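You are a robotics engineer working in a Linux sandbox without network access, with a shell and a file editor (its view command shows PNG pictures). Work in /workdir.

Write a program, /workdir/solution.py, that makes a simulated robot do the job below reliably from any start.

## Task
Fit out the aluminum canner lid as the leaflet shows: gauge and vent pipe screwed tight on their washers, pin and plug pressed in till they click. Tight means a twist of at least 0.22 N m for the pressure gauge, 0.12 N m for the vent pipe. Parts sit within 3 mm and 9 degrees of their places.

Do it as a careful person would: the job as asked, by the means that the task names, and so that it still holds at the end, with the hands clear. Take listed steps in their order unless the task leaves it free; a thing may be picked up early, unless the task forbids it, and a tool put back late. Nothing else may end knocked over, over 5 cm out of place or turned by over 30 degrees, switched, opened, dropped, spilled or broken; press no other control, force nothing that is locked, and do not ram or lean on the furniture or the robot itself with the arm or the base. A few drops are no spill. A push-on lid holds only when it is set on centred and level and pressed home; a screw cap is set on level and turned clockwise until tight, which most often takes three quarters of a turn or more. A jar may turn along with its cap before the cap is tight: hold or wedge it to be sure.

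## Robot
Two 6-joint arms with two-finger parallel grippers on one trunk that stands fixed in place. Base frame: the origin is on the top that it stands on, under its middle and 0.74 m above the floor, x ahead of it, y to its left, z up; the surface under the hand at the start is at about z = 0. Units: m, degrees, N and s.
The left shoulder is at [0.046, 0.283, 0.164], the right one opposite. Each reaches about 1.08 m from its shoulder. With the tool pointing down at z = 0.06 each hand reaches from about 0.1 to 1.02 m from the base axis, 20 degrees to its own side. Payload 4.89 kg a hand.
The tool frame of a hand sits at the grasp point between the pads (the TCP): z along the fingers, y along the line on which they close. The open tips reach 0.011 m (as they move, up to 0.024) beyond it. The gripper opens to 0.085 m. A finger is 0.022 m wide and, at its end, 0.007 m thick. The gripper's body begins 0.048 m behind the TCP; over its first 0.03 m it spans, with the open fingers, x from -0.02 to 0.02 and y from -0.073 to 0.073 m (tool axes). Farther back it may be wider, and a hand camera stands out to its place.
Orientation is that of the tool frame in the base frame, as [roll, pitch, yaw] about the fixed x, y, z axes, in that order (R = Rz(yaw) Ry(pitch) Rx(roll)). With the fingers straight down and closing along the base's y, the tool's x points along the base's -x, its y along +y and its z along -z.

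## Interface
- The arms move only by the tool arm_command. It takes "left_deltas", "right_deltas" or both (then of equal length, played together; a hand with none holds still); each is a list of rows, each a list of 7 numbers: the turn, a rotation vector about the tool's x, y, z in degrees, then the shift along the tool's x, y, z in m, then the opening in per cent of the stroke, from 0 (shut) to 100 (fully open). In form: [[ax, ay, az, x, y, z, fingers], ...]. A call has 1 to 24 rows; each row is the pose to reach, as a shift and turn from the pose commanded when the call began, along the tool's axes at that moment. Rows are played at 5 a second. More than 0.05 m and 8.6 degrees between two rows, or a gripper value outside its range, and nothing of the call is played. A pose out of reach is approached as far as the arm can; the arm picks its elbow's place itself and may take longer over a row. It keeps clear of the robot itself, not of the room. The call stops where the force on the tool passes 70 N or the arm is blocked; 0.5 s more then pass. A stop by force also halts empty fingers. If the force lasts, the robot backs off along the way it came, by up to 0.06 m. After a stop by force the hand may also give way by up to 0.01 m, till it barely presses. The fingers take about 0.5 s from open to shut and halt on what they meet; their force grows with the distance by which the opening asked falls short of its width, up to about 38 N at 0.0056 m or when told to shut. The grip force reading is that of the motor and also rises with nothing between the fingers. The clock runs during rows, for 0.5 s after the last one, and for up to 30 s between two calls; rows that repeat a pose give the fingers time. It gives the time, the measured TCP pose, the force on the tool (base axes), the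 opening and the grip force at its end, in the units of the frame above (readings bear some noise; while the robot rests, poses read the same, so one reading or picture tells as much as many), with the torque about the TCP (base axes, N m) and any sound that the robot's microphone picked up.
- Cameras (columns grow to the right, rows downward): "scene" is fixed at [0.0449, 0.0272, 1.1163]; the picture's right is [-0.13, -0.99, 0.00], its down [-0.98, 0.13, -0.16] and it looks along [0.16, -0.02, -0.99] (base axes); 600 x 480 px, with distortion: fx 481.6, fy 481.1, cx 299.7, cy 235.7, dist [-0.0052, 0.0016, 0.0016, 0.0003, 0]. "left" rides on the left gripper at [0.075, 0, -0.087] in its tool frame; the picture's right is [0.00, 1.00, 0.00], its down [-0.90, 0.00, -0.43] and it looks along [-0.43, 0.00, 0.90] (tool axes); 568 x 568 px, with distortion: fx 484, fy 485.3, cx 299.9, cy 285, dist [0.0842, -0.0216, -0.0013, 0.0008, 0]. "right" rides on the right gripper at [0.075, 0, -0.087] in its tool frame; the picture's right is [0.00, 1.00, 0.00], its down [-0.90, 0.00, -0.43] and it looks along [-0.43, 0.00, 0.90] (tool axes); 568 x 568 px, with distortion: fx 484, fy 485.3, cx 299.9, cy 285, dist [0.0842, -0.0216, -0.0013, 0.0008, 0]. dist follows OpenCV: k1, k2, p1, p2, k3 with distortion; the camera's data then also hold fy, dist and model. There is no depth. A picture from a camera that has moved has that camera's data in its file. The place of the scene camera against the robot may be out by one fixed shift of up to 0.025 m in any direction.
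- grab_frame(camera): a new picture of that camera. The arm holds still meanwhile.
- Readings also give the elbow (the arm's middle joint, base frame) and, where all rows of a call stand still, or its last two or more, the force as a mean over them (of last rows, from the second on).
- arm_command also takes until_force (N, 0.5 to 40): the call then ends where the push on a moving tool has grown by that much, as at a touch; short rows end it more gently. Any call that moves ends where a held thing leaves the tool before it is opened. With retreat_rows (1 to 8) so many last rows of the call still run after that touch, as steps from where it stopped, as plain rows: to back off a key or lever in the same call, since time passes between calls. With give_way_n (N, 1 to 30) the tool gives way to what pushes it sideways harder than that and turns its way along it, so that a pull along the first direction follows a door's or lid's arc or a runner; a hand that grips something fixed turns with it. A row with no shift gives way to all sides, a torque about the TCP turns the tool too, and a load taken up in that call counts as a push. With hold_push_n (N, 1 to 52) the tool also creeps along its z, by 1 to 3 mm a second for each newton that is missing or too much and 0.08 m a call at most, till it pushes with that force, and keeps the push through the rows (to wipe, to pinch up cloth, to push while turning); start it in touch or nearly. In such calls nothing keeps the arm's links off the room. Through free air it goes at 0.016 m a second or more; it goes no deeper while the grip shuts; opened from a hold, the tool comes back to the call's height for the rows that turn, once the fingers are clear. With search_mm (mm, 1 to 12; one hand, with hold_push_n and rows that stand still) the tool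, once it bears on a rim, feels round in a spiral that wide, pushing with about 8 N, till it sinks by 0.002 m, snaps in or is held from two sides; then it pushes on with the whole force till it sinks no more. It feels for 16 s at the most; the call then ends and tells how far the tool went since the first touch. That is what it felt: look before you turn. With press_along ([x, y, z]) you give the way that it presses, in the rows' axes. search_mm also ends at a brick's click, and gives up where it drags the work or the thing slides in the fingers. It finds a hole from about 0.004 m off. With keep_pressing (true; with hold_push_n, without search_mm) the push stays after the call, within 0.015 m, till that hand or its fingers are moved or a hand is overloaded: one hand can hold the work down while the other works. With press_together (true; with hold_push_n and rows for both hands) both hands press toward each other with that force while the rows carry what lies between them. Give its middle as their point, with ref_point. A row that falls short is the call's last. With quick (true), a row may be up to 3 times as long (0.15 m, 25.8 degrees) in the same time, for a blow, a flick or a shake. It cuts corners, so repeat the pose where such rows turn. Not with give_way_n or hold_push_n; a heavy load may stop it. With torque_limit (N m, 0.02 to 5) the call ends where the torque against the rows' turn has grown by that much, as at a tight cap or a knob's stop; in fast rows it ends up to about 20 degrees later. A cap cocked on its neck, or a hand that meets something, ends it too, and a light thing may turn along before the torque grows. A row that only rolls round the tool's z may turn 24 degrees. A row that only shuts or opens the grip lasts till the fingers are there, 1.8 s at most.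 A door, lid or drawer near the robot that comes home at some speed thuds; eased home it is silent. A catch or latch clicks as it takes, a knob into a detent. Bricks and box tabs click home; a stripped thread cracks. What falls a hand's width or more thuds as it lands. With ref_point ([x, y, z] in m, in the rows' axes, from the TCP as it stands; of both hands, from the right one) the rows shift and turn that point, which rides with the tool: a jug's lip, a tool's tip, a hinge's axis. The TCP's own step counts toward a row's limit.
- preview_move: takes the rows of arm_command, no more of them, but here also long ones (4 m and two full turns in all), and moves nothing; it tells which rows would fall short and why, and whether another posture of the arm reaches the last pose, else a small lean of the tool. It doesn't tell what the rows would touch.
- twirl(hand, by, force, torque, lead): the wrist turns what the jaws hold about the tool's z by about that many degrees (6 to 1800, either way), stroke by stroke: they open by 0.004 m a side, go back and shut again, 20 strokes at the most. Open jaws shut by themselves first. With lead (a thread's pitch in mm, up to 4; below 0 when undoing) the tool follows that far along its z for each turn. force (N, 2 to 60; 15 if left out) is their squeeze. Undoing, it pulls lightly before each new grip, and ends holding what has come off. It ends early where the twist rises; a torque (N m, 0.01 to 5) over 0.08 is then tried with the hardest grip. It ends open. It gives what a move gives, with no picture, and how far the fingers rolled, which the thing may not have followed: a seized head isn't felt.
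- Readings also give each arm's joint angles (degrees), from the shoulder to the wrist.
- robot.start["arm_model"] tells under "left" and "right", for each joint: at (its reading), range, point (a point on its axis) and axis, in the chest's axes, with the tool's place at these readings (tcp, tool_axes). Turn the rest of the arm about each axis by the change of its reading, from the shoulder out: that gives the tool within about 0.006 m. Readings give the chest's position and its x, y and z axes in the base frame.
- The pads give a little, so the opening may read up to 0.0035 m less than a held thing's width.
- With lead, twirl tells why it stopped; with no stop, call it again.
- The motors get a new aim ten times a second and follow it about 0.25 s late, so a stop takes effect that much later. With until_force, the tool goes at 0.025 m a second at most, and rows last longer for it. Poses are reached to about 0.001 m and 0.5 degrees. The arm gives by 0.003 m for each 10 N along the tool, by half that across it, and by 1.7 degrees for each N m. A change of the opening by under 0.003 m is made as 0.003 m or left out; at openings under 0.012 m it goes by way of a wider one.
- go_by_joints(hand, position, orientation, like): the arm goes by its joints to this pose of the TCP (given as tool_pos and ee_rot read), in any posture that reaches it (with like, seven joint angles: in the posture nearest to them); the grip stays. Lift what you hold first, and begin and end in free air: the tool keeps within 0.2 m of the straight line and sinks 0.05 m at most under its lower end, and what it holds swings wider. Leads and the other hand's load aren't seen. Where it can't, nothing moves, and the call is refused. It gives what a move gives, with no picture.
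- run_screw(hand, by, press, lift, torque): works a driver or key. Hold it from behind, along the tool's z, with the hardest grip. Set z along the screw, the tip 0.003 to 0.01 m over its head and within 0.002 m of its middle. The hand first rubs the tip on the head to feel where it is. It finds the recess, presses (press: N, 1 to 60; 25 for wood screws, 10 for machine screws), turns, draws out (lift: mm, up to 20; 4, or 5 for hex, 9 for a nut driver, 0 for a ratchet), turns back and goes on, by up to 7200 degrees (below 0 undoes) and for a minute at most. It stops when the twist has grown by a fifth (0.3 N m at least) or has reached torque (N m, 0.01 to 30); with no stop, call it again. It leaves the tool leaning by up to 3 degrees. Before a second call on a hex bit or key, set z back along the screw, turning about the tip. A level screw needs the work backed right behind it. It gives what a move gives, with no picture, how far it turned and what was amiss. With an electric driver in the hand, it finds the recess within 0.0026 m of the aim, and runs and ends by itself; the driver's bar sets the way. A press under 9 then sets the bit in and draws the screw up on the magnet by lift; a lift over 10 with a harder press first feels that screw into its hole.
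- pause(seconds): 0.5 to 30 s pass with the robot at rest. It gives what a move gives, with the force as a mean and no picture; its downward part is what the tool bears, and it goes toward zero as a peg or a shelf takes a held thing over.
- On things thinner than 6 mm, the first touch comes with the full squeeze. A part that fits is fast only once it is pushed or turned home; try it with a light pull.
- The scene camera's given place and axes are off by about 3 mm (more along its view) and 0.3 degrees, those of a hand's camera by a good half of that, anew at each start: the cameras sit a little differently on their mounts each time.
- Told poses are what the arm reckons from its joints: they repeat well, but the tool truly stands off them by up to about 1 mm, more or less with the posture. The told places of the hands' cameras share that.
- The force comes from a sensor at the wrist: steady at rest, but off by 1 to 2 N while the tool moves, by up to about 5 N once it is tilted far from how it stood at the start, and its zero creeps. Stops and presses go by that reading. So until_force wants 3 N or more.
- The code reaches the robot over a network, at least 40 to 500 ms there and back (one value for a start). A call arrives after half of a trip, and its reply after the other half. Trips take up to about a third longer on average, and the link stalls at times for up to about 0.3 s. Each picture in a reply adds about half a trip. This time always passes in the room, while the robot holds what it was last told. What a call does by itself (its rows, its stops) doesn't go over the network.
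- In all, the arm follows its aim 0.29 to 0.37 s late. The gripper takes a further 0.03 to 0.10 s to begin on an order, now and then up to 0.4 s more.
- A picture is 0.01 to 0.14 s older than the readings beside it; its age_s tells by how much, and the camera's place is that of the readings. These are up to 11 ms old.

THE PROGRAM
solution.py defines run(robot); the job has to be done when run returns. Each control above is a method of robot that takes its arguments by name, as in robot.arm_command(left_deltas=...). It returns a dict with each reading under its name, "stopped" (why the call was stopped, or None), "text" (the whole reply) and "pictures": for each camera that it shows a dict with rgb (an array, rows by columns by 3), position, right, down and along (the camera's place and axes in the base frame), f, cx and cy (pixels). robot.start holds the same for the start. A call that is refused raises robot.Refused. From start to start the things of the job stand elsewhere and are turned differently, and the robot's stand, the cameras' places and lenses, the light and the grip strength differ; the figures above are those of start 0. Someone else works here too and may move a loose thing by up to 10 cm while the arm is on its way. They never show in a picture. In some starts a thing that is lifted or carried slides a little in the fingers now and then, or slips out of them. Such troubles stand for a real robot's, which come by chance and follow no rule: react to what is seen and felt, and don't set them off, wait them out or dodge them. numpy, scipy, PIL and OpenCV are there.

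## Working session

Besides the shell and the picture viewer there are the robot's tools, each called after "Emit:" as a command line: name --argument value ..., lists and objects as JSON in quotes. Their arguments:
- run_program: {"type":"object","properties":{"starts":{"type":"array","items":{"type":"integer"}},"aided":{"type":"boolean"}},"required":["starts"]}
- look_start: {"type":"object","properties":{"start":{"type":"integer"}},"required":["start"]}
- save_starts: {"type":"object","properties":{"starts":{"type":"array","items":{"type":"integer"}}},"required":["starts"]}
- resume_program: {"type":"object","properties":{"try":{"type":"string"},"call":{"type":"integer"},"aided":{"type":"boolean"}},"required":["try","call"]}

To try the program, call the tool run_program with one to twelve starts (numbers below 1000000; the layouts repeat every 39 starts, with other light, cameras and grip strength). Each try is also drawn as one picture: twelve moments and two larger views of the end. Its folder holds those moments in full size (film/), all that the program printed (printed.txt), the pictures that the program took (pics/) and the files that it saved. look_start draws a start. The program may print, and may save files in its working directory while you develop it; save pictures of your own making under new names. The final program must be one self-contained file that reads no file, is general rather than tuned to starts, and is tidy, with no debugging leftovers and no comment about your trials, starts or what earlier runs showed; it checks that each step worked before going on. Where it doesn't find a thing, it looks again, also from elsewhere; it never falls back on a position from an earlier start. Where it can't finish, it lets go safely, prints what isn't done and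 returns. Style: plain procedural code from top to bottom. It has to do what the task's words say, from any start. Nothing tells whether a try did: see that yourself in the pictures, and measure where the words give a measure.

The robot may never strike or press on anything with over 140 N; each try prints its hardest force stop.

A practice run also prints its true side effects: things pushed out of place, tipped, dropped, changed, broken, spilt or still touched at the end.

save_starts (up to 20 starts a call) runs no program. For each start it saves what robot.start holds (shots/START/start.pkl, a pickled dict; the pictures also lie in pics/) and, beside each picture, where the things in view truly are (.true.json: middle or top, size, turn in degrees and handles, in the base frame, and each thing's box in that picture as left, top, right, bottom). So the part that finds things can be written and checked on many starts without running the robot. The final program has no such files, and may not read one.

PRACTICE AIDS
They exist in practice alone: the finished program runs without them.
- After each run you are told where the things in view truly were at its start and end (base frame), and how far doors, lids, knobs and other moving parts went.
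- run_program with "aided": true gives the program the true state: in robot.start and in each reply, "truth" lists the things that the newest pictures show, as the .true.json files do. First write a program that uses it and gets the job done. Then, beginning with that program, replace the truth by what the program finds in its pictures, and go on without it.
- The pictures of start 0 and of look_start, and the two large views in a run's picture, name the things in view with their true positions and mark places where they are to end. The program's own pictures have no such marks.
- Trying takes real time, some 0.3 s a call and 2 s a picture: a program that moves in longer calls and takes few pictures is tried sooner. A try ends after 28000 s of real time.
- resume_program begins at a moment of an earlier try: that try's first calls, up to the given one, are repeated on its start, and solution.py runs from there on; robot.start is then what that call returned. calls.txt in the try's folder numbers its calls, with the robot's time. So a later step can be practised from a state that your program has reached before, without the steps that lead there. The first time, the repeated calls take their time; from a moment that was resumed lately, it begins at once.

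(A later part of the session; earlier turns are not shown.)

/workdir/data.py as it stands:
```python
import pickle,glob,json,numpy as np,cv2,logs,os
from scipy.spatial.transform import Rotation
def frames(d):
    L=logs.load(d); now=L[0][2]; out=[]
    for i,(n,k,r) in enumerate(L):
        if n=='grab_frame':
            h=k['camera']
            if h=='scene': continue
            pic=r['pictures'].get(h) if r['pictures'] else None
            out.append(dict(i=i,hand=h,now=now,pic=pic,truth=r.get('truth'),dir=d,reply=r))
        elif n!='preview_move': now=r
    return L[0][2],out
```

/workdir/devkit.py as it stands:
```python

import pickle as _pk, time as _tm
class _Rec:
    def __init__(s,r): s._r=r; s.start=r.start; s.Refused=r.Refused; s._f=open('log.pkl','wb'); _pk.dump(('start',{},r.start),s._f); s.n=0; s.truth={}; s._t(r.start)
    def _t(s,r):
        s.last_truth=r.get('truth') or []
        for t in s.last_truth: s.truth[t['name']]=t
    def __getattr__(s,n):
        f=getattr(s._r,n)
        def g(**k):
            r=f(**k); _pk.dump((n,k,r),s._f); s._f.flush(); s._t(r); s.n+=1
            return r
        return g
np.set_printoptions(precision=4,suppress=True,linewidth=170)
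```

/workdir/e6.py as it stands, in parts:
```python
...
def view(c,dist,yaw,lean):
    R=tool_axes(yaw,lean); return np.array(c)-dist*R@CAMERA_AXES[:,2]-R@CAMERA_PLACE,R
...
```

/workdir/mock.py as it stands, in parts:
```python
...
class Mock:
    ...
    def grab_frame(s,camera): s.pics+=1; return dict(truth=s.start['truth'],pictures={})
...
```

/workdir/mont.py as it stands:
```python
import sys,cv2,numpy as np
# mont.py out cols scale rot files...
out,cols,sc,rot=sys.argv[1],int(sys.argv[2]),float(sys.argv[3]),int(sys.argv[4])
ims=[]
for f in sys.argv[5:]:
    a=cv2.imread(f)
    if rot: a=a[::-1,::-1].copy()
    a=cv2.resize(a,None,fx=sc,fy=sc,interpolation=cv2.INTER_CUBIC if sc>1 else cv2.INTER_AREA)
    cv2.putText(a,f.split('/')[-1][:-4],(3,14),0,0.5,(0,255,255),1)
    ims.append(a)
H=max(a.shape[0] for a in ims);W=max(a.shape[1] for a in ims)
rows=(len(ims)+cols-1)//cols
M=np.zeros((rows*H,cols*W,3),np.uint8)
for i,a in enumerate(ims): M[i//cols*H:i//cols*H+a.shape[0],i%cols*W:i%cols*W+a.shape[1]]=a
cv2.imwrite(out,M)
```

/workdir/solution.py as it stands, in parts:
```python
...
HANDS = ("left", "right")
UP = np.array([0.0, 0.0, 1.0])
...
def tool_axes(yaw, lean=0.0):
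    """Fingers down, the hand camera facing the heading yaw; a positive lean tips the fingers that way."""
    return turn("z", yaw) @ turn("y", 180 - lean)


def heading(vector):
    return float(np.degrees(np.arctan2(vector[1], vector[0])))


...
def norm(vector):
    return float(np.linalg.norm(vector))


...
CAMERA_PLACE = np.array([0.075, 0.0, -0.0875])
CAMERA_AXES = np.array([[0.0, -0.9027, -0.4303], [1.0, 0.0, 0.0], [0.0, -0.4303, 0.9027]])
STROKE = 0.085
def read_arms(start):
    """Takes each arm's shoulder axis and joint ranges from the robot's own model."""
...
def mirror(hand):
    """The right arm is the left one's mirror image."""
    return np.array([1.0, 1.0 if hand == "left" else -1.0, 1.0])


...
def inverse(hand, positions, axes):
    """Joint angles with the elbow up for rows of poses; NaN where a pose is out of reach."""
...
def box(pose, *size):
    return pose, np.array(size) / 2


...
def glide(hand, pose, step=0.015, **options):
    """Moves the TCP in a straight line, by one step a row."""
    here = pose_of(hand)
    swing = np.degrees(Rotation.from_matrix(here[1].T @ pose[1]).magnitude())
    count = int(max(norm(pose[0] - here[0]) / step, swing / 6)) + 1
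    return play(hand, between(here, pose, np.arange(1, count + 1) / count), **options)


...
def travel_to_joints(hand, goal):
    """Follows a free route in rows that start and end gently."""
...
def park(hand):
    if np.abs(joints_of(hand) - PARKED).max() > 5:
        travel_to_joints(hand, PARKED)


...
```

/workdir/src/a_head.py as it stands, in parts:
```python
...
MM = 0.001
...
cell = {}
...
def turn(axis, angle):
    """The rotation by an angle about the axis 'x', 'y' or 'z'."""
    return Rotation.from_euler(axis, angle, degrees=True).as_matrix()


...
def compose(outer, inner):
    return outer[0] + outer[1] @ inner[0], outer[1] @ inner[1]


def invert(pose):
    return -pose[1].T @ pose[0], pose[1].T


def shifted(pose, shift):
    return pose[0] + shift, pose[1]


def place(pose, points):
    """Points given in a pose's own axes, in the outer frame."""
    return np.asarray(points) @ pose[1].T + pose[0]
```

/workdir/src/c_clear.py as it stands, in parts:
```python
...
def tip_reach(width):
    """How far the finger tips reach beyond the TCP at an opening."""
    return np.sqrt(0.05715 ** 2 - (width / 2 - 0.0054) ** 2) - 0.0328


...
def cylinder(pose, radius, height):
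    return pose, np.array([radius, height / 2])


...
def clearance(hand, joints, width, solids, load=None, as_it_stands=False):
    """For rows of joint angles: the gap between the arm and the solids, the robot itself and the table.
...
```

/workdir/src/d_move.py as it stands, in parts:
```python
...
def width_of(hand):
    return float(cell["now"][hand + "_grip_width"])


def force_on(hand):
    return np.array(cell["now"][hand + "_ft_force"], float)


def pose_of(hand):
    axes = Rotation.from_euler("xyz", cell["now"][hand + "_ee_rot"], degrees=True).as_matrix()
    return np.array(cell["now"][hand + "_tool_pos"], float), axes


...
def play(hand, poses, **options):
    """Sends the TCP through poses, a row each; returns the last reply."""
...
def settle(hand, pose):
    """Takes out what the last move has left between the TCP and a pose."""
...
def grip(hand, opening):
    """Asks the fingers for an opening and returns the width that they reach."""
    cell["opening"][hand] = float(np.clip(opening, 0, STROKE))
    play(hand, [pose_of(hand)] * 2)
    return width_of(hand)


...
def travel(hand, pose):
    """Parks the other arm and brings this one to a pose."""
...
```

View /workdir/v/a.png

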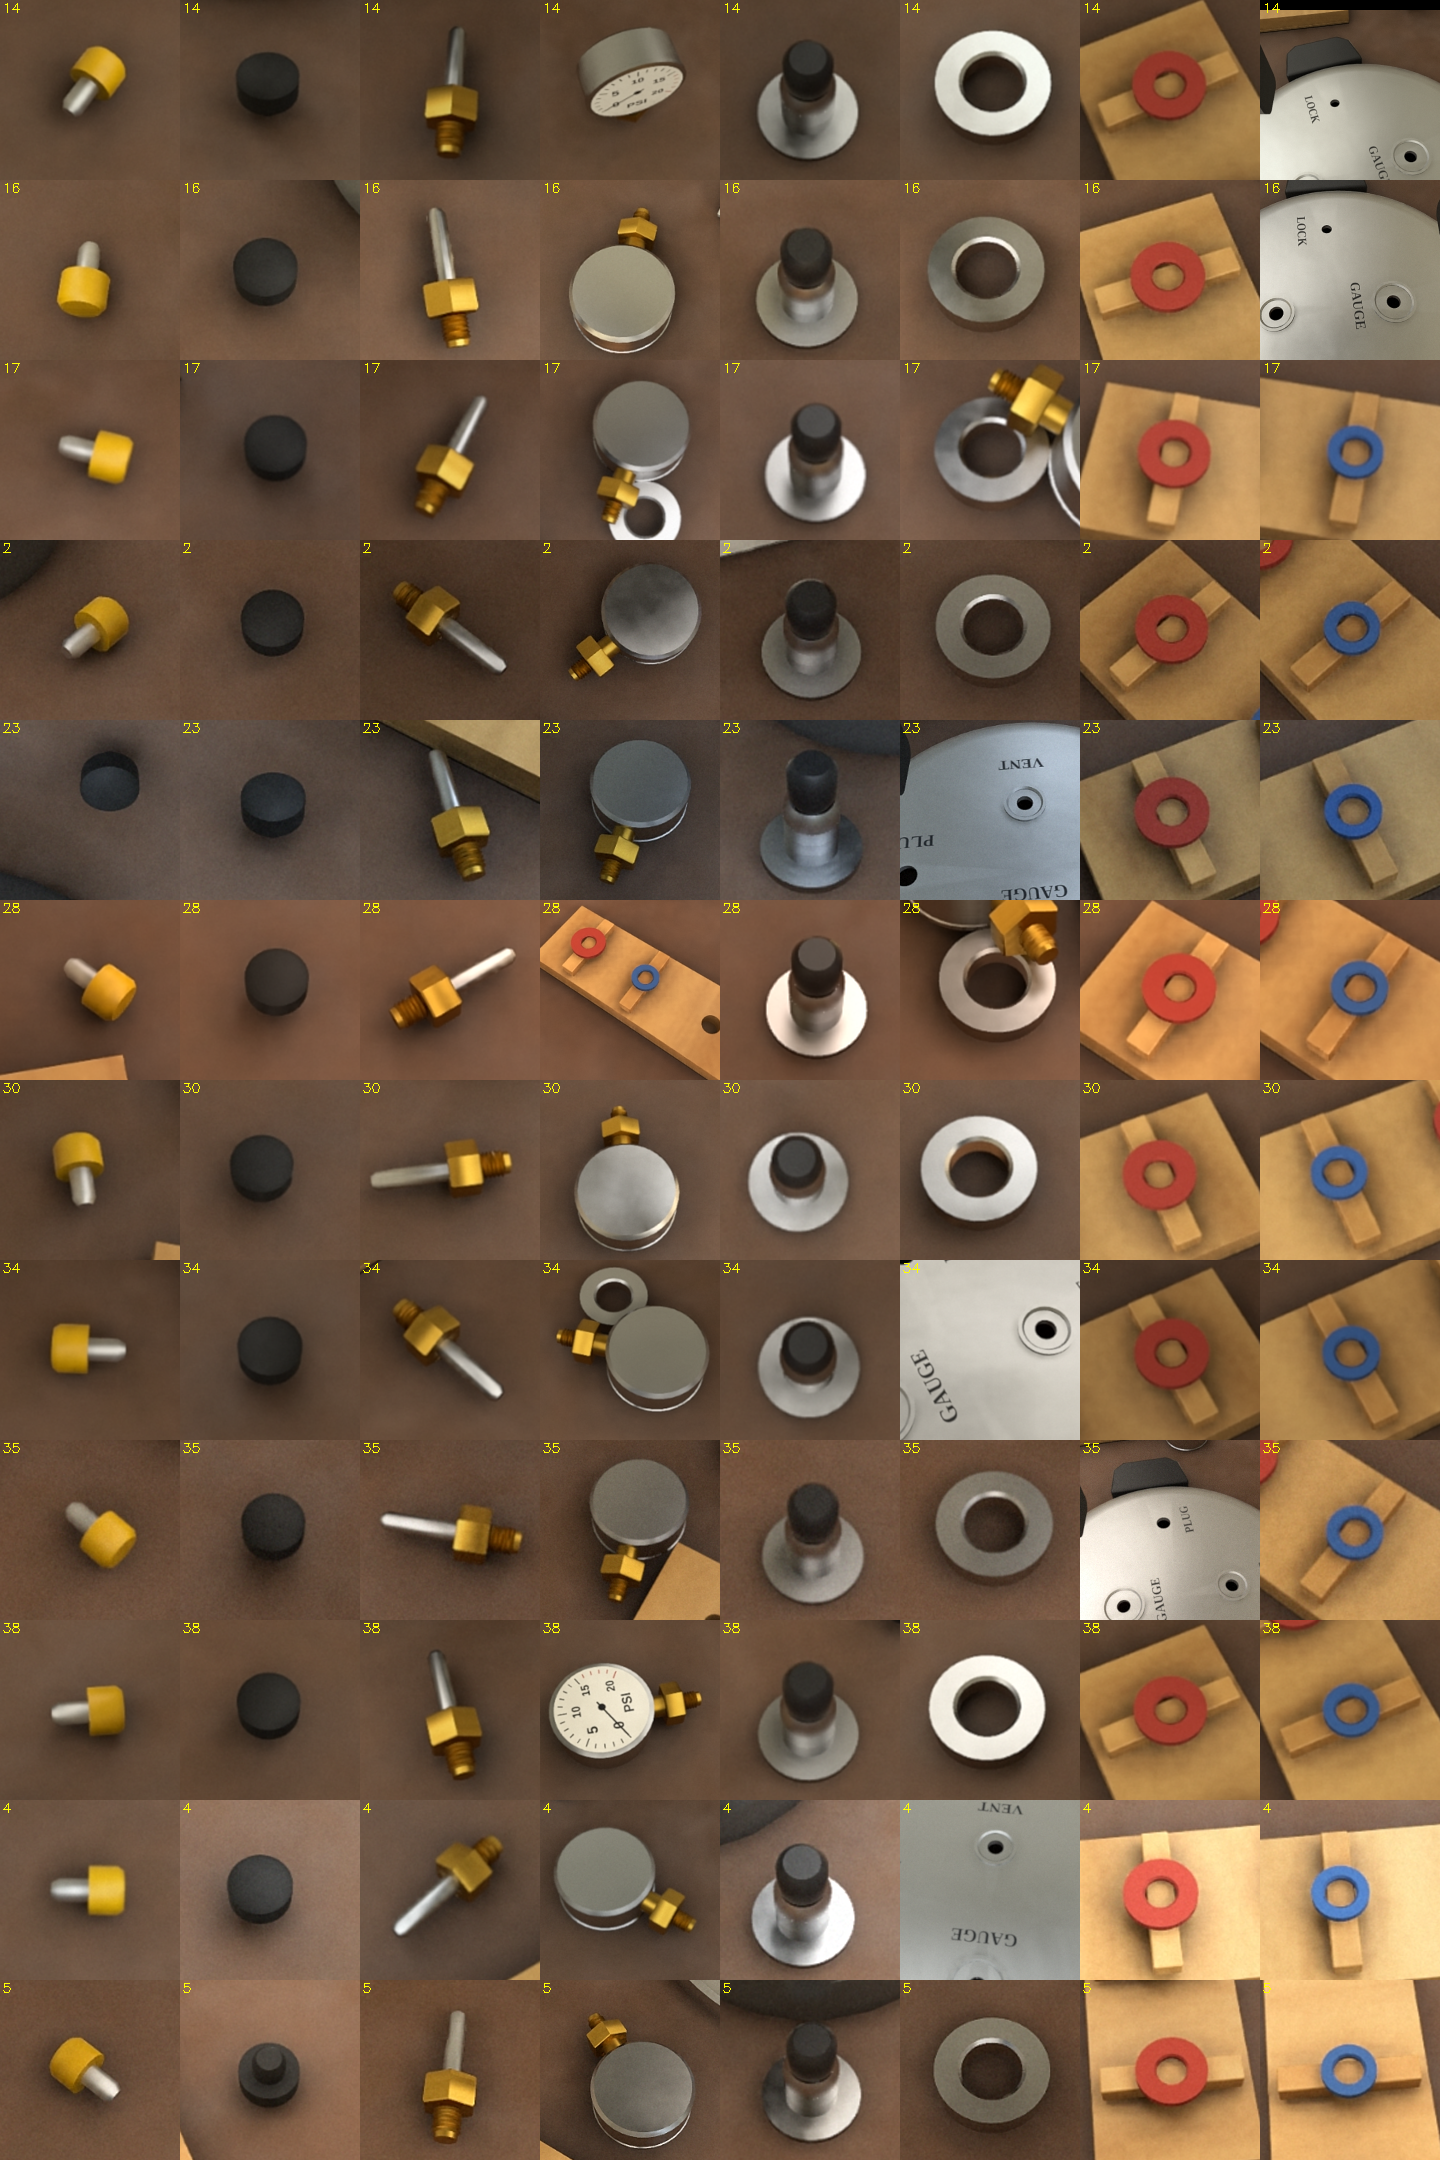

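```bash
cd /workdir; cat > t8.py <<'E'
import data,glob,sys,numpy as np,cv2
np.set_printoptions(precision=3,suppress=True,linewidth=170)
def proj(pic,P):
    R=np.stack([pic['right'],pic['down'],pic['along']],1); q=(np.array(P)-pic['position'])@R
    x=q[:2]/q[2]; r2=x@x; d=pic['dist']; x=x*(1+d[0]*r2+d[1]*r2*r2)
    return x*[pic['f'],pic['fy']]+[pic['cx'],pic['cy']],q[2]
def ch(c): c=np.log(c+4.0); return np.array([c[0]-c[1],c[2]-c[1],c.mean()])
for d in sorted(glob.glob('runs/010_*')):
    s,F=data.frames(d); out=[]
    for h in ('left','right'):
        T=[];G=[];Ld=[]
        for f in F:
            if f['hand']!=h: continue
            a=f['pic']['rgb'].astype(float)
            G.append(ch(np.median(np.r_[a[470:500,10:40].reshape(-1,3),a[470:500,520:550].reshape(-1,3)],0)))
            m=np.median(a[:330].reshape(-1,3),0)
            lid=[t for t in f['truth'] if t['name']=='aluminum lid']
            u,z=proj(f['pic'],lid[0]['centre']) if lid else (np.array([-1,-1]),1)
            if z>0 and (u>30).all() and u[0]<530 and u[1]<350: u=u.astype(int); Ld.append(ch(np.median(a[u[1]-20:u[1]+20,u[0]-20:u[0]+20].reshape(-1,3),0)))
            else: T.append(ch(m))
        print(d[-7:],h[0],'table',np.median(T,0),np.median(np.abs(T-np.median(T,0)),0),'finger',np.median(G,0),np.std(G,0),'lid',np.median(Ld,0) if Ld else '',np.std(Ld,0) if Ld else '')
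E
python3 t8.py
```

```text
start14 l table [ 0.27  -0.274  4.662] [0.008 0.007 0.045] finger [ 0.097 -0.193  3.753] [0.021 0.023 0.08 ] lid [ 0.031 -0.096  5.368] [0. 0. 0.]
start14 r table [ 0.262 -0.27   4.358] [0.005 0.008 0.042] finger [ 0.098 -0.182  3.413] [0.027 0.039 0.143] lid [ 0.016 -0.082  5.13 ] [0.004 0.018 0.131]
start16 l table [ 0.285 -0.249  4.701] [0.007 0.008 0.032] finger [ 0.107 -0.191  4.055] [0.004 0.015 0.055] lid [ 0.043 -0.059  5.415] [0. 0. 0.]
start16 r table [ 0.273 -0.262  4.494] [0.007 0.008 0.076] finger [ 0.103 -0.197  3.748] [0.027 0.026 0.181] lid [ 0.021 -0.079  5.045] [0.008 0.025 0.15 ]
start17 l table [ 0.265 -0.196  4.581] [0.003 0.003 0.045] finger [ 0.068 -0.091  3.818] [0.007 0.007 0.074] lid [ 0.017 -0.023  5.352] [0.003 0.019 0.076]
start17 r table [ 0.272 -0.213  4.509] [0.004 0.008 0.071] finger [ 0.103 -0.111  3.52 ] [0.019 0.026 0.153] lid [ 0.02  -0.038  5.24 ] [0.006 0.015 0.154]
_start2 l table [ 0.302 -0.27   4.714] [0.008 0.002 0.05 ] finger [ 0.104 -0.151  3.896] [0.009 0.008 0.053] lid [ 0.004 -0.06   5.534] [0. 0. 0.]
_start2 r table [ 0.277 -0.241  4.303] [0.004 0.013 0.041] finger [ 0.118 -0.134  3.46 ] [0.028 0.031 0.112] lid [ 0.027 -0.058  4.985] [0.006 0.02  0.198]
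start23 l table [ 0.218 -0.146  4.73 ] [0.005 0.01  0.043] finger [ 0.028 -0.05   3.951] [0.015 0.009 0.058] lid [-0.025  0.028  5.502] [0. 0. 0.]
start23 r table [ 0.163 -0.11   4.353] [0.003 0.005 0.079] finger [0.   0.   3.32] [0.024 0.025 0.138] lid [-0.076  0.06   5.088] [0.003 0.015 0.177]
start28 l table [ 0.345 -0.3    4.586] [0.005 0.012 0.017] finger [ 0.164 -0.235  3.95 ] [0.011 0.03  0.088] lid [ 0.1   -0.127  5.333] [0. 0. 0.]
start28 r table [ 0.358 -0.293  4.499] [0.006 0.006 0.036] finger [ 0.208 -0.251  3.767] [0.019 0.031 0.129] lid [ 0.118 -0.113  5.289] [0.006 0.024 0.063]
start30 l table [ 0.237 -0.214  4.438] [0.001 0.002 0.022] finger [ 0.06  -0.156  3.788] [0.008 0.014 0.066] lid [ 0.011 -0.052  5.174] [0. 0. 0.]
start30 r table [ 0.257 -0.234  4.497] [0.008 0.009 0.023] finger [ 0.115 -0.187  3.793] [0.017 0.023 0.112] lid [ 0.03  -0.063  5.277] [0.008 0.023 0.105]
start34 l table [ 0.221 -0.206  4.733] [0.011 0.001 0.051] finger [ 0.037 -0.11   3.917] [0.008 0.011 0.03 ] lid [-0.012 -0.021  5.486] [0. 0. 0.]
start34 r table [ 0.27  -0.253  4.348] [0.005 0.007 0.046] finger [ 0.102 -0.17   3.419] [0.028 0.032 0.097] lid [ 0.025 -0.068  5.063] [0.094 0.208 0.315]
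start35 l table [ 0.286 -0.248  4.879] [0.    0.005 0.007] finger [ 0.104 -0.136  4.094] [0.01  0.017 0.058] lid [ 0.008 -0.073  5.527] [0. 0. 0.]
start35 r table [ 0.291 -0.259  4.419] [0.006 0.004 0.039] finger [ 0.137 -0.159  3.6  ] [0.023 0.037 0.108] lid [ 0.05  -0.073  5.167] [0.004 0.016 0.132]
start38 l table [ 0.312 -0.266  4.492] [0.003 0.002 0.023] finger [ 0.134 -0.185  3.537] [0.01  0.011 0.078] lid [ 0.063 -0.067  5.214] [0. 0. 0.]
start38 r table [ 0.268 -0.265  4.369] [0.004 0.006 0.036] finger [ 0.134 -0.188  3.432] [0.027 0.031 0.098] lid [ 0.033 -0.081  5.183] [0.008 0.019 0.155]
_start4 l table [ 0.24  -0.192  4.805] [0.005 0.004 0.055] finger [ 0.083 -0.1    3.959] [0.027 0.017 0.112] lid [ 0.004 -0.018  5.416] [0. 0. 0.]
_start4 r table [ 0.223 -0.201  4.53 ] [0.005 0.01  0.04 ] finger [ 0.051 -0.124  3.626] [0.029 0.024 0.163] lid [-0.014 -0.019  5.039] [0.003 0.02  0.129]
_start5 l table [ 0.3   -0.267  4.688] [0.007 0.004 0.036] finger [ 0.094 -0.147  3.785] [0.03  0.021 0.117] lid [ 0.029 -0.056  5.459] [0. 0. 0.]
_start5 r table [ 0.301 -0.269  4.517] [0.009 0.011 0.024] finger [ 0.115 -0.154  3.629] [0.023 0.041 0.182] lid [ 0.05  -0.091  5.134] [0.012 0.024 0.185]
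```

```bash
cd /workdir; cat > src/e_see.py <<'E'


# ---------------------------------------------------------------- pictures

def snap(hand):
    """A picture from a hand's camera at rest, with what is needed to measure in it."""
    picture = cell["robot"].grab_frame(camera=hand)["pictures"][hand]
    return make_view(hand, picture)


def make_view(hand, picture):
    matrix = np.array([[picture["f"], 0, picture["cx"]], [0, picture.get("fy", picture["f"]), picture["cy"]], [0, 0, 1]])
    dist = np.array(picture.get("dist", np.zeros(5)), float)
    rgb = cv2.undistort(np.asarray(picture["rgb"], np.float32), matrix, dist)
    return {"hand": hand, "rgb": rgb, "matrix": matrix, "tool": pose_of(hand), "width": width_of(hand)}


def camera_of(view):
    return compose(view["tool"], cell["mount"][view["hand"]])


def project(view, points, camera=None):
    """Pixels of points given in the base frame."""
    pixels = place(invert(camera or camera_of(view)), points) @ view["matrix"].T
    return pixels[..., :2] / np.maximum(pixels[..., 2:], 1e-3)


def overhead(view, image, centre, half, pitch):
    """An image of the view as it lies on the level plane through centre: columns along x, rows along y."""
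    count = int(round(half / pitch))
    steps = np.arange(-count, count + 1) * pitch
    grid = np.stack([*np.meshgrid(steps, steps), np.zeros((len(steps),) * 2)], axis=2) + centre
    return cv2.remap(image, project(view, grid).astype(np.float32), None, cv2.INTER_LINEAR)


def disc(diameter):
    return cv2.getStructuringElement(cv2.MORPH_ELLIPSE, (int(diameter) | 1,) * 2)


def dark_spots(view, centre, half, pitch=0.4 * MM):
    """Middles and diameters of the round dark holes in a lighter surface that lies level with centre."""
    grey = overhead(view, view["rgb"].mean(axis=2), centre, half, pitch)
    size = int(0.017 / pitch) | 1
    around = cv2.morphologyEx(cv2.GaussianBlur(grey, (0, 0), 1), cv2.MORPH_CLOSE, np.ones((size, size)))
    darkness = 1 - grey / (around + 1)
    cores = cv2.morphologyEx(np.uint8((darkness > 0.5) & (around > 70)), cv2.MORPH_OPEN, disc(0.005 / pitch))
    count, labels, stats, _ = cv2.connectedComponentsWithStats(cores)
    spots = []
    for label in range(1, count):
        left, top, wide, high, _ = stats[label]
        window = np.s_[max(top - 4, 0):top + high + 4, max(left - 4, 0):left + wide + 4]
        core = np.uint8(labels[window] == label)
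        depth = np.median(darkness[window][core > 0])
        weight = np.clip((darkness[window] / depth - 0.3) / 0.4, 0, 1) * cv2.dilate(core, disc(5))
        moments = cv2.moments(weight)
        low, up = np.linalg.eigvalsh([[moments["mu20"], moments["mu11"]], [moments["mu11"], moments["mu02"]]])
        if low > 0.6 * up:
            middle = np.array([moments["m10"], moments["m01"]]) / moments["m00"] + [window[1].start, window[0].start]
            spots.append((centre + np.r_[(middle - len(grey) // 2) * pitch, 0], 2 * np.sqrt(moments["m00"] / np.pi) * pitch))
    return spots
E
cat > off.py <<'E'
import glob,sys,pickle,data,os
def load(*parts):
    G={}
    exec(''.join(open(f).read() for f in sorted(glob.glob('/workdir/src/*.py'))),G)
    G['np'].set_printoptions(precision=2,suppress=True,linewidth=190)
    return G
def views(G,d):
    s,F=data.frames(d); cell=G['cell']; G['read_arms'](s)
    cell['mount']={h:(G['CAMERA_PLACE'].copy(),G['CAMERA_AXES'].copy()) for h in G['HANDS']}
    V=[]
    for f in F:
        cell['now']=f['now']; v=G['make_view'](f['hand'],f['pic']); v['truth']=f['truth']; v['i']=f['i']; v['pic']=f['pic']; v['now']=f['now']; V.append(v)
    return s,V
E
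cat > t9.py <<'E'
import off,glob,time
globals().update(off.load())
for d in sorted(glob.glob('runs/010_*'))[:4]:
    s,V=off.views(globals(),d)
    for v in V:
        T={t['name']:t for t in v['truth']}
        if 'aluminum lid' in T:
            c=np.r_[T['aluminum lid']['centre'][:2],0.0295]; t=time.time()
            S=dark_spots(v,c,0.13); R=turn('z',T['aluminum lid']['yaw'])
            if S: print(d[-7:],v['i'],v['hand'][0],round(camera_of(v)[0][2],2),' '.join(f"({((p-c)@R)[0]*1e3:.1f},{((p-c)@R)[1]*1e3:.1f} d{dd*1e3:.1f})" for p,dd in S))
E
python3 t9.py
```

```text
start14 9 l 0.44 (76.5,-6.4 d12.3) (2.2,-50.0 d10.3) (2.7,40.0 d10.1) (-71.6,-5.6 d8.4)
start14 11 l 0.45 (71.8,-6.4 d11.9) (72.0,20.0 d12.6) (-2.4,-49.9 d9.9)
start14 21 r 0.44 (74.9,-2.8 d12.3) (0.4,-46.2 d10.2) (1.3,43.9 d10.0) (-73.3,-1.6 d8.2)
start14 23 r 0.45 (73.0,-3.6 d12.1) (-1.6,-46.8 d10.2)
start14 40 r 0.22 (73.8,-6.0 d12.8) (-1.0,-49.7 d10.4) (-0.3,40.9 d10.5) (-75.1,-4.8 d8.7)
start14 42 r 0.22 (73.0,-3.5 d12.8) (-1.6,-47.1 d10.4) (-0.9,43.3 d10.3) (14.0,125.8 d6.8) (-75.9,-2.2 d8.7)
start14 44 r 0.22 (75.2,-3.3 d12.3) (0.7,-46.7 d10.6) (1.4,43.6 d10.1) (-73.2,-1.9 d8.6)
start14 46 r 0.22 (76.3,-5.3 d12.4) (85.1,61.0 d8.7) (1.5,-48.9 d10.3) (2.2,41.5 d10.3) (-72.4,-4.0 d8.8)
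start14 50 r 0.23 (-71.0,-2.5 d8.8)
start16 9 l 0.44 (75.6,-3.5 d12.8) (0.4,-47.9 d10.6) (0.7,43.4 d10.5) (-74.4,-3.0 d8.7)
start16 11 l 0.45 (79.9,-3.4 d12.4) (4.4,-47.8 d10.4) (-70.6,-2.8 d8.6)
start16 21 r 0.44 (72.7,-6.9 d12.6) (-1.8,-51.2 d10.4) (-1.7,39.4 d10.3) (-76.4,-6.9 d8.6)
start16 23 r 0.45 (75.7,-5.5 d12.2) (1.2,-49.5 d10.4) (1.6,40.7 d10.2) (-72.9,-5.2 d8.5) (-58.0,105.7 d13.4)
start16 25 r 0.37 (-71.0,-5.1 d8.6)
start16 38 r 0.22 (76.8,-3.0 d12.9) (1.8,-47.5 d10.6) (1.8,43.7 d10.7) (-73.0,-2.8 d8.8)
start16 40 r 0.22 (76.9,-5.9 d13.0) (1.9,-50.4 d10.7) (2.2,40.6 d10.6) (-72.9,-5.8 d8.8)
start16 42 r 0.22 (73.8,-6.1 d12.6) (-1.0,-50.6 d10.8) (-0.9,40.4 d10.4) (-75.9,-6.0 d8.8)
start16 44 r 0.22 (73.6,-3.3 d12.5) (-1.2,-47.7 d10.7) (-1.2,43.3 d10.5) (-76.0,-3.1 d9.0)
start17 8 l 0.44 (-121.3,130.9 d9.0) (-2.0,43.1 d10.2) (-75.9,-2.8 d8.3) (-1.9,-46.8 d10.2)
start17 10 l 0.45 (76.1,-1.4 d12.4) (-72.6,-1.1 d8.4) (1.9,-45.4 d10.3)
start17 12 l 0.38 (0.5,45.3 d10.2) (75.3,-1.0 d12.7) (1.0,-45.4 d10.2)
start17 20 r 0.44 (0.8,41.7 d9.9) (-72.8,-4.3 d8.0) (1.1,-47.9 d10.0)
start17 22 r 0.45 (-0.3,42.7 d9.7) (73.4,-2.9 d12.0) (-73.9,-3.2 d7.9) (-0.0,-46.9 d9.7)
start17 39 r 0.22 (-0.4,40.6 d10.2) (73.2,-4.9 d12.2) (-73.7,-5.2 d8.6) (-0.2,-48.7 d10.1)
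start17 41 r 0.22 (-0.5,42.1 d10.2) (73.0,-3.4 d12.5) (-73.7,-3.6 d8.3) (-0.3,-47.1 d10.0)
start17 43 r 0.22 (0.9,42.3 d10.1) (74.4,-3.1 d12.6) (-72.4,-3.6 d8.5) (1.2,-47.0 d10.1) (-114.7,-105.5 d7.3)
start17 45 r 0.22 (-69.4,72.4 d7.7) (1.3,40.6 d10.1) (75.0,-4.8 d12.3) (-72.0,-5.3 d8.4) (1.7,-48.7 d10.3)
_start2 9 l 0.44 (72.5,-4.2 d11.9) (-1.3,41.4 d9.7) (-1.1,-48.2 d9.7) (-75.0,-4.6 d8.1) (-127.6,41.8 d7.7)
_start2 11 l 0.45 (116.1,-39.2 d6.7) (72.5,-3.1 d11.6) (-1.2,-47.1 d9.8) (-74.7,-3.2 d8.1)
_start2 21 r 0.44 (74.2,-4.4 d12.6) (0.4,41.6 d10.3) (0.3,-48.4 d10.4) (-73.5,-4.4 d8.5)
_start2 23 r 0.45 (74.9,-4.7 d12.3) (1.2,41.1 d10.1) (1.2,-48.7 d10.3) (-72.7,-4.8 d8.6)
_start2 25 r 0.38 (-74.4,-5.2 d8.5)
_start2 40 r 0.22 (74.1,-4.6 d12.7) (0.3,41.1 d10.6) (0.4,-48.5 d10.5) (-73.4,-4.8 d8.7)
_start2 42 r 0.22 (73.7,-4.7 d12.8) (0.2,41.2 d10.5) (0.0,-48.4 d10.5) (-73.5,-4.4 d8.8)
_start2 44 r 0.22 (73.7,-4.2 d12.5) (0.1,41.7 d10.3) (0.0,-47.9 d10.6) (-73.7,-4.0 d8.7)
_start2 46 r 0.22 (74.0,-4.3 d12.4) (0.4,41.8 d10.4) (0.4,-47.9 d10.5) (-73.3,-3.9 d8.9)
```

```bash
cd /workdir; cat > src/f_lid.py <<'E'


# ---------------------------------------------------------------- the lid and the blocks

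# The lid's holes, by the part that goes in: x, y, z on the lid, and the diameter.
LID_HOLES = {"pin": (-74, -4, 29.5, 8.5), "plug": (74, -4, 29.5, 12.5), "gauge": (0, 42, 29.5, 10.4), "vent": (0, -48, 29.5, 10.4)}


def level_pose(x, y, yaw):
    return np.array([x, y, 0.0]), turn("z", yaw)


def align(own, seen):
    """The level pose that brings points of a thing nearest to where they were seen."""
    own, seen = (np.asarray(points)[:, :2] @ [1, 1j] for points in (own, seen))
    swing = np.vdot(own - own.mean(), seen - seen.mean())
    origin = seen.mean() - own.mean() * swing / abs(swing)
    return level_pose(origin.real, origin.imag, np.angle(swing, deg=True))


def match_pattern(pattern, candidates, slack):
    """The pose that puts most points of a pattern on one of their candidates, and those candidates."""
    best, best_score = (None, {}), 0
    for a, b in itertools.combinations(pattern, 2):
        for seen in itertools.product(candidates[a], candidates[b]):
            if abs(norm(seen[0][:2] - seen[1][:2]) - norm(pattern[a][:2] - pattern[b][:2])) > 2 * slack:
                continue
            pose, found, score = align([pattern[a], pattern[b]], seen), {}, 0
            for name, points in candidates.items():
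                misses = [norm((point - place(pose, pattern[name]))[:2]) for point in points]
                if misses and min(misses) < slack:
                    found[name], score = points[np.argmin(misses)], score + 1 - 0.5 * min(misses) / slack
            if score > best_score:
                best, best_score = (align([pattern[name] for name in found], list(found.values())), found), score
    return best


def see_lid(view, near, half):
    """The lid's pose and its holes as a view shows them; no pose with fewer than three holes."""
    pattern = {name: np.array(hole[:3]) * MM for name, hole in LID_HOLES.items()}
    spots = dark_spots(view, np.r_[near[:2], 0.0295], half)
    candidates = {name: [point for point, size in spots if abs(size / MM - hole[3]) < 1.2] for name, hole in LID_HOLES.items()}
    pose, found = match_pattern(pattern, candidates, 0.003)
    return (pose, found) if len(found) > 2 else (None, {})


def fit_mount(hand, views, lid):
    """Where a camera sits on its hand, from the lid's holes in views all round; also the error left, in pixels."""
    sights = [(view, LID_HOLES[name][:3], project(view, point)) for view in views
              for name, point in see_lid(view, lid[0], 0.12)[1].items()]

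    def mount(x):
        return CAMERA_PLACE + x[:3] * MM, CAMERA_AXES @ Rotation.from_rotvec(x[3:6], degrees=True).as_matrix()

    def errors(x):
        pose = level_pose(x[6] * MM, x[7] * MM, x[8])
        misses = [project(view, place(pose, np.array(hole) * MM), compose(view["tool"], mount(x))) - pixel
                  for view, hole, pixel in sights]
        return np.r_[np.ravel(misses), x[:3] * 0.1, x[3:6]]

    fit = least_squares(errors, np.r_[np.zeros(6), lid[0][:2] / MM, heading(lid[1][:, 0])], loss="soft_l1")
    print('mount',hand,len(sights),fit.x,np.sqrt(np.mean(fit.fun[:-6] ** 2)))
    return mount(fit.x), level_pose(fit.x[6] * MM, fit.x[7] * MM, fit.x[8]), np.sqrt(np.mean(fit.fun[:-6] ** 2))


def calibrate(hand):
    """Rolls the wrist over the lid at two heights to measure the camera's place."""
    views, lid = [], cell["lid"]
    for height, rolls in ((0.22, (135, 45, -45, -135)), (0.125, (-135, -45, 45, 135))):
        joints = inverse(hand, lid[0] + height * UP, tool_axes(0))[0]
        for roll in rolls:
            park(HANDS[hand == "left"])
            travel_to_joints(hand, np.r_[joints[:5], roll])
            views.append(snap(hand))
    cell["mount"][hand], cell["lid"], error = fit_mount(hand, views, lid)
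E
cat > x0.py <<'E'
def load_balls(h): return None
def clutter_height(): return 0.085
def TR(n): return cell['robot'].truth[n]
def known_solids():
    t=cell['robot'].truth.get('leaflet')
    S=[]
    if t is None: S=[box((np.array([0.72,0,0.135]),np.eye(3)),0.4,0.9,0.27)]
    else:
        c=(np.array(t['centre']),turn('z',t['yaw']+90)@turn('y',-54))
        S=[box(compose(c,(np.array([0,0,-0.04]),np.eye(3))),0.33,0.43,0.09)]
    return S
def view_pose(c,dist,yaw,lean):
    R=tool_axes(yaw,lean); return np.array(c)-dist*R@CAMERA_AXES[:,2]-R@CAMERA_PLACE,R
def setup(robot):
    robot=_Rec(robot); now=robot.start
    cell.update(robot=robot,now=now,opening={h:STROKE for h in HANDS},held={h:None for h in HANDS})
    if 'arm_model' in now: read_arms(now)
    else:
        cell['base']={h:np.array([0.06,0.42,0.164])*mirror(h) for h in HANDS}
    cell['mount']={h:(CAMERA_PLACE,CAMERA_AXES) for h in HANDS}
    return robot
def rep(h,tag=''):
    n=cell['now']; print(tag,'| t',n['time'],'pos',np.array(n[h+'_tool_pos'])*1e3,'F',n[h+'_ft_force'],'T',n[h+'_ft_torque'],'w',round(n[h+'_grip_width']*1e3,1),n['stopped'],{k:v for k,v in n.items() if k not in('stopped','text','time','truth','pictures','chest position','chest axes') and not k.startswith(('left_','right_')) and 'joints allow' not in k})
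def tr(*names):
    for t in cell['robot'].last_truth:
        if t['name'] in names: print('   TRUE',t)
E
cat > x1.py <<'E'
def run(robot):
    robot=setup(robot)
    for h in HANDS:
        p,R=pose_of(h); glide(h,(np.r_[p[0]-0.03,p[1],max(p[2]+0.03,0.36)],R),0.04)
    t=TR('aluminum lid'); cell['lid']=level_pose(*t['centre'][:2],t['yaw'])
    for h in HANDS: calibrate(h)
    print(cell['base'],cell['range'],cell['mount'],cell['lid'])
    print(robot.truth)
    _pk.dump({k:cell[k] for k in ('base','range','mount','lid')}|{'truth':robot.truth},open('state.pkl','wb'))
E
cat > mk.sh <<'E'
#!/bin/bash
cd /workdir; cat src/*.py devkit.py "$@" > solution.py
E
chmod +x mk.sh; ./mk.sh x0.py x1.py
```

```text
(no output)
```

Emit:
run_program --starts '[1]' --aided true

```text
start 1: the program ran to its end; ended at 100 s after 43 calls; force stops 0; side effects: none; picture: runs/011_start1/film.png
truly, at the start (base frame, m): aluminum lid middle [0.347, -0.029, 0.016], turned 171.0 degrees; red washer middle [0.347, -0.312, 0.028], turned -61.0 degrees; blue washer middle [0.301, -0.337, 0.028], turned -61.0 degrees; weight regulator middle [0.212, -0.232, 0.024], turned 7.0 degrees; weight ring middle [0.176, 0.26, 0.005], turned -41.0 degrees; weight ring middle [0.538, 0.336, 0.005], turned -38.0 degrees; pressure gauge middle [0.284, 0.3, 0.012], turned -19.0 degrees; vent pipe middle [0.51, 0.206, 0.009], turned -30.0 degrees; lock pin middle [0.463, 0.196, 0.009], turned -65.0 degrees; safety plug middle [0.328, -0.471, 0.01], turned -159.0 degrees; leaflet middle [0.68, -0.051, 0.133], turned -85.0 degrees; fitting block middle [0.34, 0.2, 0.009], turned -90.0 degrees
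truly, at the end (base frame, m): aluminum lid middle [0.347, -0.029, 0.016], turned 171.0 degrees; red washer middle [0.347, -0.312, 0.028], turned -61.0 degrees; blue washer middle [0.301, -0.337, 0.028], turned -61.0 degrees; weight regulator middle [0.212, -0.232, 0.024], turned 7.0 degrees; weight ring middle [0.176, 0.26, 0.005], turned -41.0 degrees; pressure gauge middle [0.284, 0.3, 0.012], turned -19.0 degrees; vent pipe middle [0.51, 0.206, 0.009], turned -30.0 degrees; lock pin middle [0.463, 0.196, 0.009], turned -65.0 degrees; safety plug middle [0.328, -0.471, 0.01], turned -159.0 degrees; fitting block middle [0.34, 0.2, 0.009], turned -90.0 degrees; leaflet middle [0.68, -0.051, 0.133], turned -85.0 degrees; washer block middle [0.301, -0.337, 0.013], turned -61.0 degrees
 175.]]), 'right': array([[-170.,  170.],
       [ -95.,  112.],
       [   2.,  164.],
       [ -66.,  273.],
       [-170.,  170.],
       [-175.,  175.]])} {'left': (array([ 0.0749, -0.0017, -0.0858]), array([[-0.0027, -0.9013, -0.4331],
       [ 1.    , -0.0031,  0.0002],
       [-0.0015, -0.4331,  0.9013]])), 'right': (array([ 0.074 ,  0.0006, -0.0881]), array([[ 0.0013, -0.9029, -0.4299],
       [ 1.    ,  0.001 ,  0.001 ],
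       [-0.0004, -0.4299,  0.9029]]))} (array([ 0.3463, -0.0291,  0.    ]), array([[-0.9891, -0.1474,  0.    ],
       [ 0.1474, -0.9891,  0.    ],
       [ 0.    ,  0.    ,  1.    ]]))
{'aluminum lid': {'name': 'aluminum lid', 'centre': [0.347, -0.029, 0.016], 'size': [0.334, 0.27, 0.032], 'yaw': 171.0, 'tilt': 0, 'foot_top_z': [0.0, 0.032]}, 'red washer': {'name': 'red washer', 'centre': [0.347, -0.312, 0.028], 'size': [0.026, 0.025, 0.003], 'yaw': -61.0, 'tilt': 0, 'foot_top_z': [0.026, 0.029]}, 'blue washer': {'name': 'blue washer', 'centre': [0.301, -0.337, 0.028], 'size': [0.02, 0.019, 0.003], 'yaw': -61.0, 'tilt': 0, 'foot_top_z': [0.026, 0.029]}, 'weight regulator': {'name': 'weight regulator', 'centre': [0.212, -0.232, 0.024], 'size': [0.038, 0.038, 0.047], 'yaw': 7.0, 'tilt': 0, 'foot_top_z': [0.0, 0.047]}, 'weight ring': {'name': 'weight ring', 'centre': [0.538, 0.336, 0.005], 'size': [0.04, 0.04, 0.01], 'yaw': -38.0, 'tilt': 0, 'foot_top_z': [0.0, 0.01]}, 'pressure gauge': {'name': 'pressure gauge', 'centre': [0.284, 0.3, 0.012], 'size': [0.055, 0.023, 0.081], 'yaw': -19.0, 'tilt': 90, 'foot_top_z': [0.0, 0.023]}, 'vent pipe': {'name': 'vent pipe', 'centre': [0.51, 0.206, 0.009], 'size': [0.02, 0.017, 0.049], 'yaw': -30.0, 'tilt': 90, 'foot_top_z': [0.0, 0.017]}, 'lock pin': {'name': 'lock pin', 'centre': [0.463, 0.196, 0.009], 'size': [0.017, 0.017, 0.025], 'yaw': -65.0, 'tilt': 90, 'foot_top_z': [0.0, 0.017]}, 'safety plug': {'name': 'safety plug', 'centre': [0.328, -0.471, 0.01], 'size': [0.022, 0.022, 0.02], 'yaw': -159.0, 'tilt': 0, 'foot_top_z': [0.0, 0.02]}, 'leaflet': {'name': 'leaflet', 'centre': [0.68, -0.051, 0.133], 'size': [0.42, 0.193, 0.265], 'yaw': -85.0, 'tilt': 0, 'foot_top_z': [0.0, 0.265]}, 'fitting block': {'name': 'fitting block', 'centre':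 [0.34, 0.2, 0.009], 'size': [0.06, 0.17, 0.018], 'yaw': -90.0, 'tilt': 0, 'foot_top_z': [0.0, 0.018]}, 'washer block': {'name': 'washer block', 'centre': [0.301, -0.337, 0.013], 'size': [0.06, 0.17, 0.026], 'yaw': -61.0, 'tilt': 0, 'foot_top_z': [0.0, 0.026]}}
```

```bash
cd /workdir; head -3 runs/011_start1/printed.txt; tail -3 runs/011_start1/calls.txt | cut -c1-200; python3 - <<'E'
import pickle
s=pickle.load(open('runs/011_start1/state.pkl','rb')); print(s['base'])
E
python3 mont.py v/a.png 3 1 0 shots/1/pics/000_scene.png shots/1/pics/000_left.png shots/1/pics/000_right.png
```

```text
mount left 32 [ -0.0917  -1.676    1.6907  -0.1799   0.0129   0.1752 346.5199 -29.0038 171.3415] 0.27391796920483513
mount right 32 [ -1.0025   0.5868  -0.6255   0.0271   0.0545  -0.0587 346.3129 -29.0641 171.5246] 0.21050336106685127
{'left': array([0.06  , 0.4199, 0.1639]), 'right': array([ 0.06  , -0.4201,  0.1639])} {'left': array([[-170.,  170.],
41 95.2 s grab_frame
42 99.1 s arm_command
43 99.3 s grab_frame
{'left': array([0.06  , 0.4199, 0.1639]), 'right': array([ 0.06  , -0.4201,  0.1639])}
```

View /workdir/v/a.png

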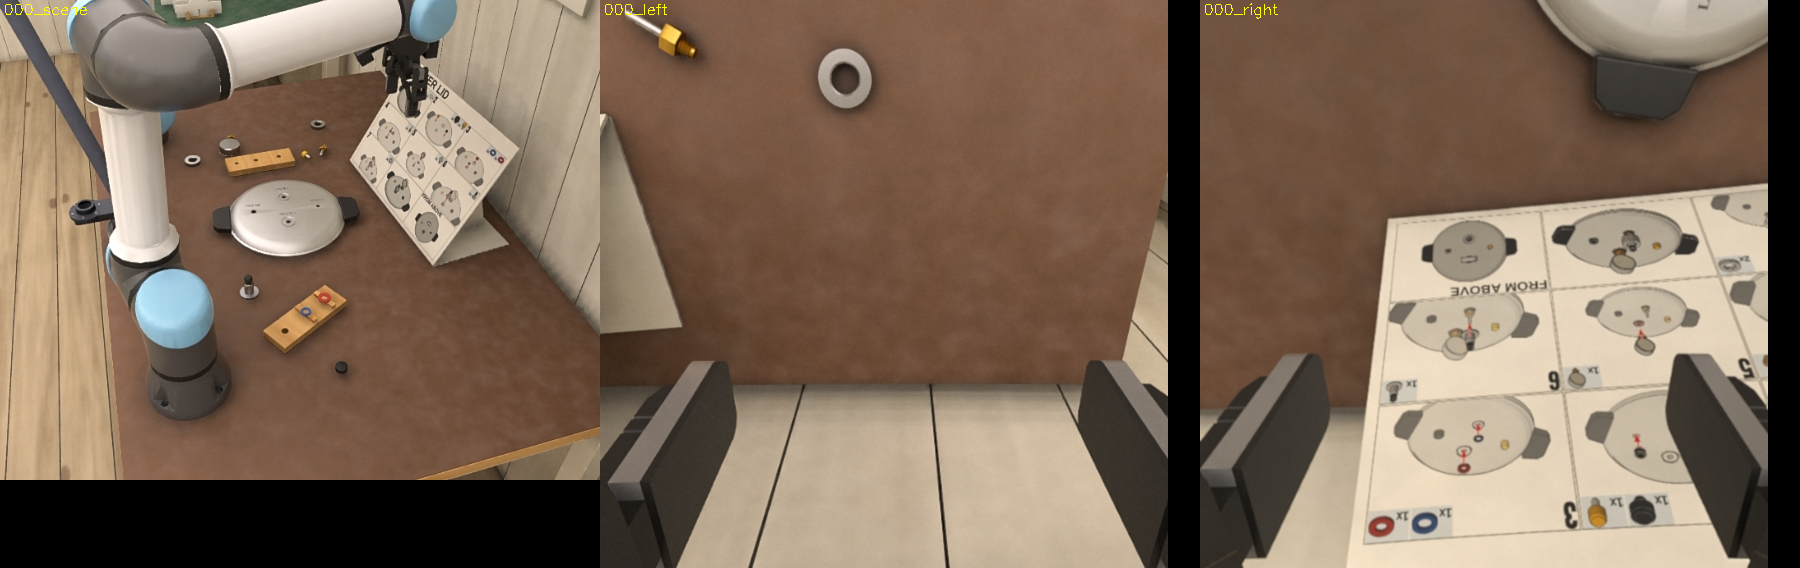

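```bash
cd /workdir; python3 - <<'E'
import pickle,base64
b=base64.b64encode(open('runs/011_start1/state.pkl','rb').read()).decode()
open('st1.py','w').write(f"""
import base64 as _b64
def resume(robot):
    robot=setup(robot); s=_pk.loads(_b64.b64decode('{b}')); t=s.pop('truth'); t.update(robot.truth); robot.truth.update(t); cell.update(s)
    for h in HANDS: cell['opening'][h]=width_of(h)
    return robot
""")
E
cat >> x0.py <<'E'
def best_vertical(h,p,yaws=range(-180,180,15),width=0.04,lean=0):
    R=[tool_axes(y,lean) for y in yaws]; q=inverse(h,[p]*len(R),R); g=clearance(h,q,width,known_solids())
    c=np.where(g>0.003,np.abs(q[:,5])-300*np.minimum(g,0.05),1e9); i=int(np.argmin(c)); assert c[i]<1e9,g
    return p,R[i]
def site(n,z): return place(cell['lid'],[LID_HOLES[n][0]*MM,LID_HOLES[n][1]*MM,z])
def save(h,name):
    v=snap(h); cv2.imwrite(name+'.png',v['rgb'][::-1,::-1,::-1].clip(0,255).astype(np.uint8)); return v
def side_look(h,c,name,dist=0.17,yaw=None):
    for y in ([yaw] if yaw is not None else (0,45,-45,90,-90,135,-135,180)):
        v=view_pose(c+0.0*UP,dist,y,35); q=inverse(h,*v)
        if clearance(h,q,width_of(h),known_solids()+[cylinder((cell['lid'][0],np.eye(3)),0.17,0.07)])[0]>0.01 and v[0][2]>0.07:
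            travel(h,v); return save(h,name)
    print('no side look')
E
cat > x1.py <<'E'
def run(robot):
    robot=resume(robot); h='right'
    c=np.array(TR('safety plug')['centre'])
    g=best_vertical(h,np.r_[c[:2],0.0105+tip_reach(0.022)])
    grip(h,0.04); travel(h,shifted(g,0.05*UP)); save(h,'a0'); glide(h,g); settle(h,g); rep(h,'at plug')
    grip(h,0.0); rep(h,'shut'); glide(h,shifted(g,0.06*UP)); rep(h,'up'); save(h,'a1'); tr('safety plug')
    cell['held'][h]='plug'
    g=best_vertical(h,site('plug',0.030+0.004+g[0][2]))
    travel(h,shifted(g,0.03*UP)); save(h,'a2'); glide(h,g); settle(h,g); rep(h,'over'); save(h,'a3'); tr('safety plug')
    for i in range(14):
        play(h,[shifted(g,-0.0015*(i+1)*UP)]*2); rep(h,f'down {1.5*(i+1)}')
        if force_on(h)[2]>45: break
    print(cell['now']['text'])
    save(h,'a4'); tr('safety plug','aluminum lid')
    p=pose_of(h); play(h,[shifted(p,0.001*UP)]*2); rep(h); grip(h,0.04); glide(h,shifted(g,0.04*UP)); save(h,'a5'); tr('safety plug','aluminum lid')
    cell['held'][h]=None
    side_look(h,site('plug',0.035),'a6')
E
./mk.sh x0.py st1.py x1.py
```

```text
(no output)
```

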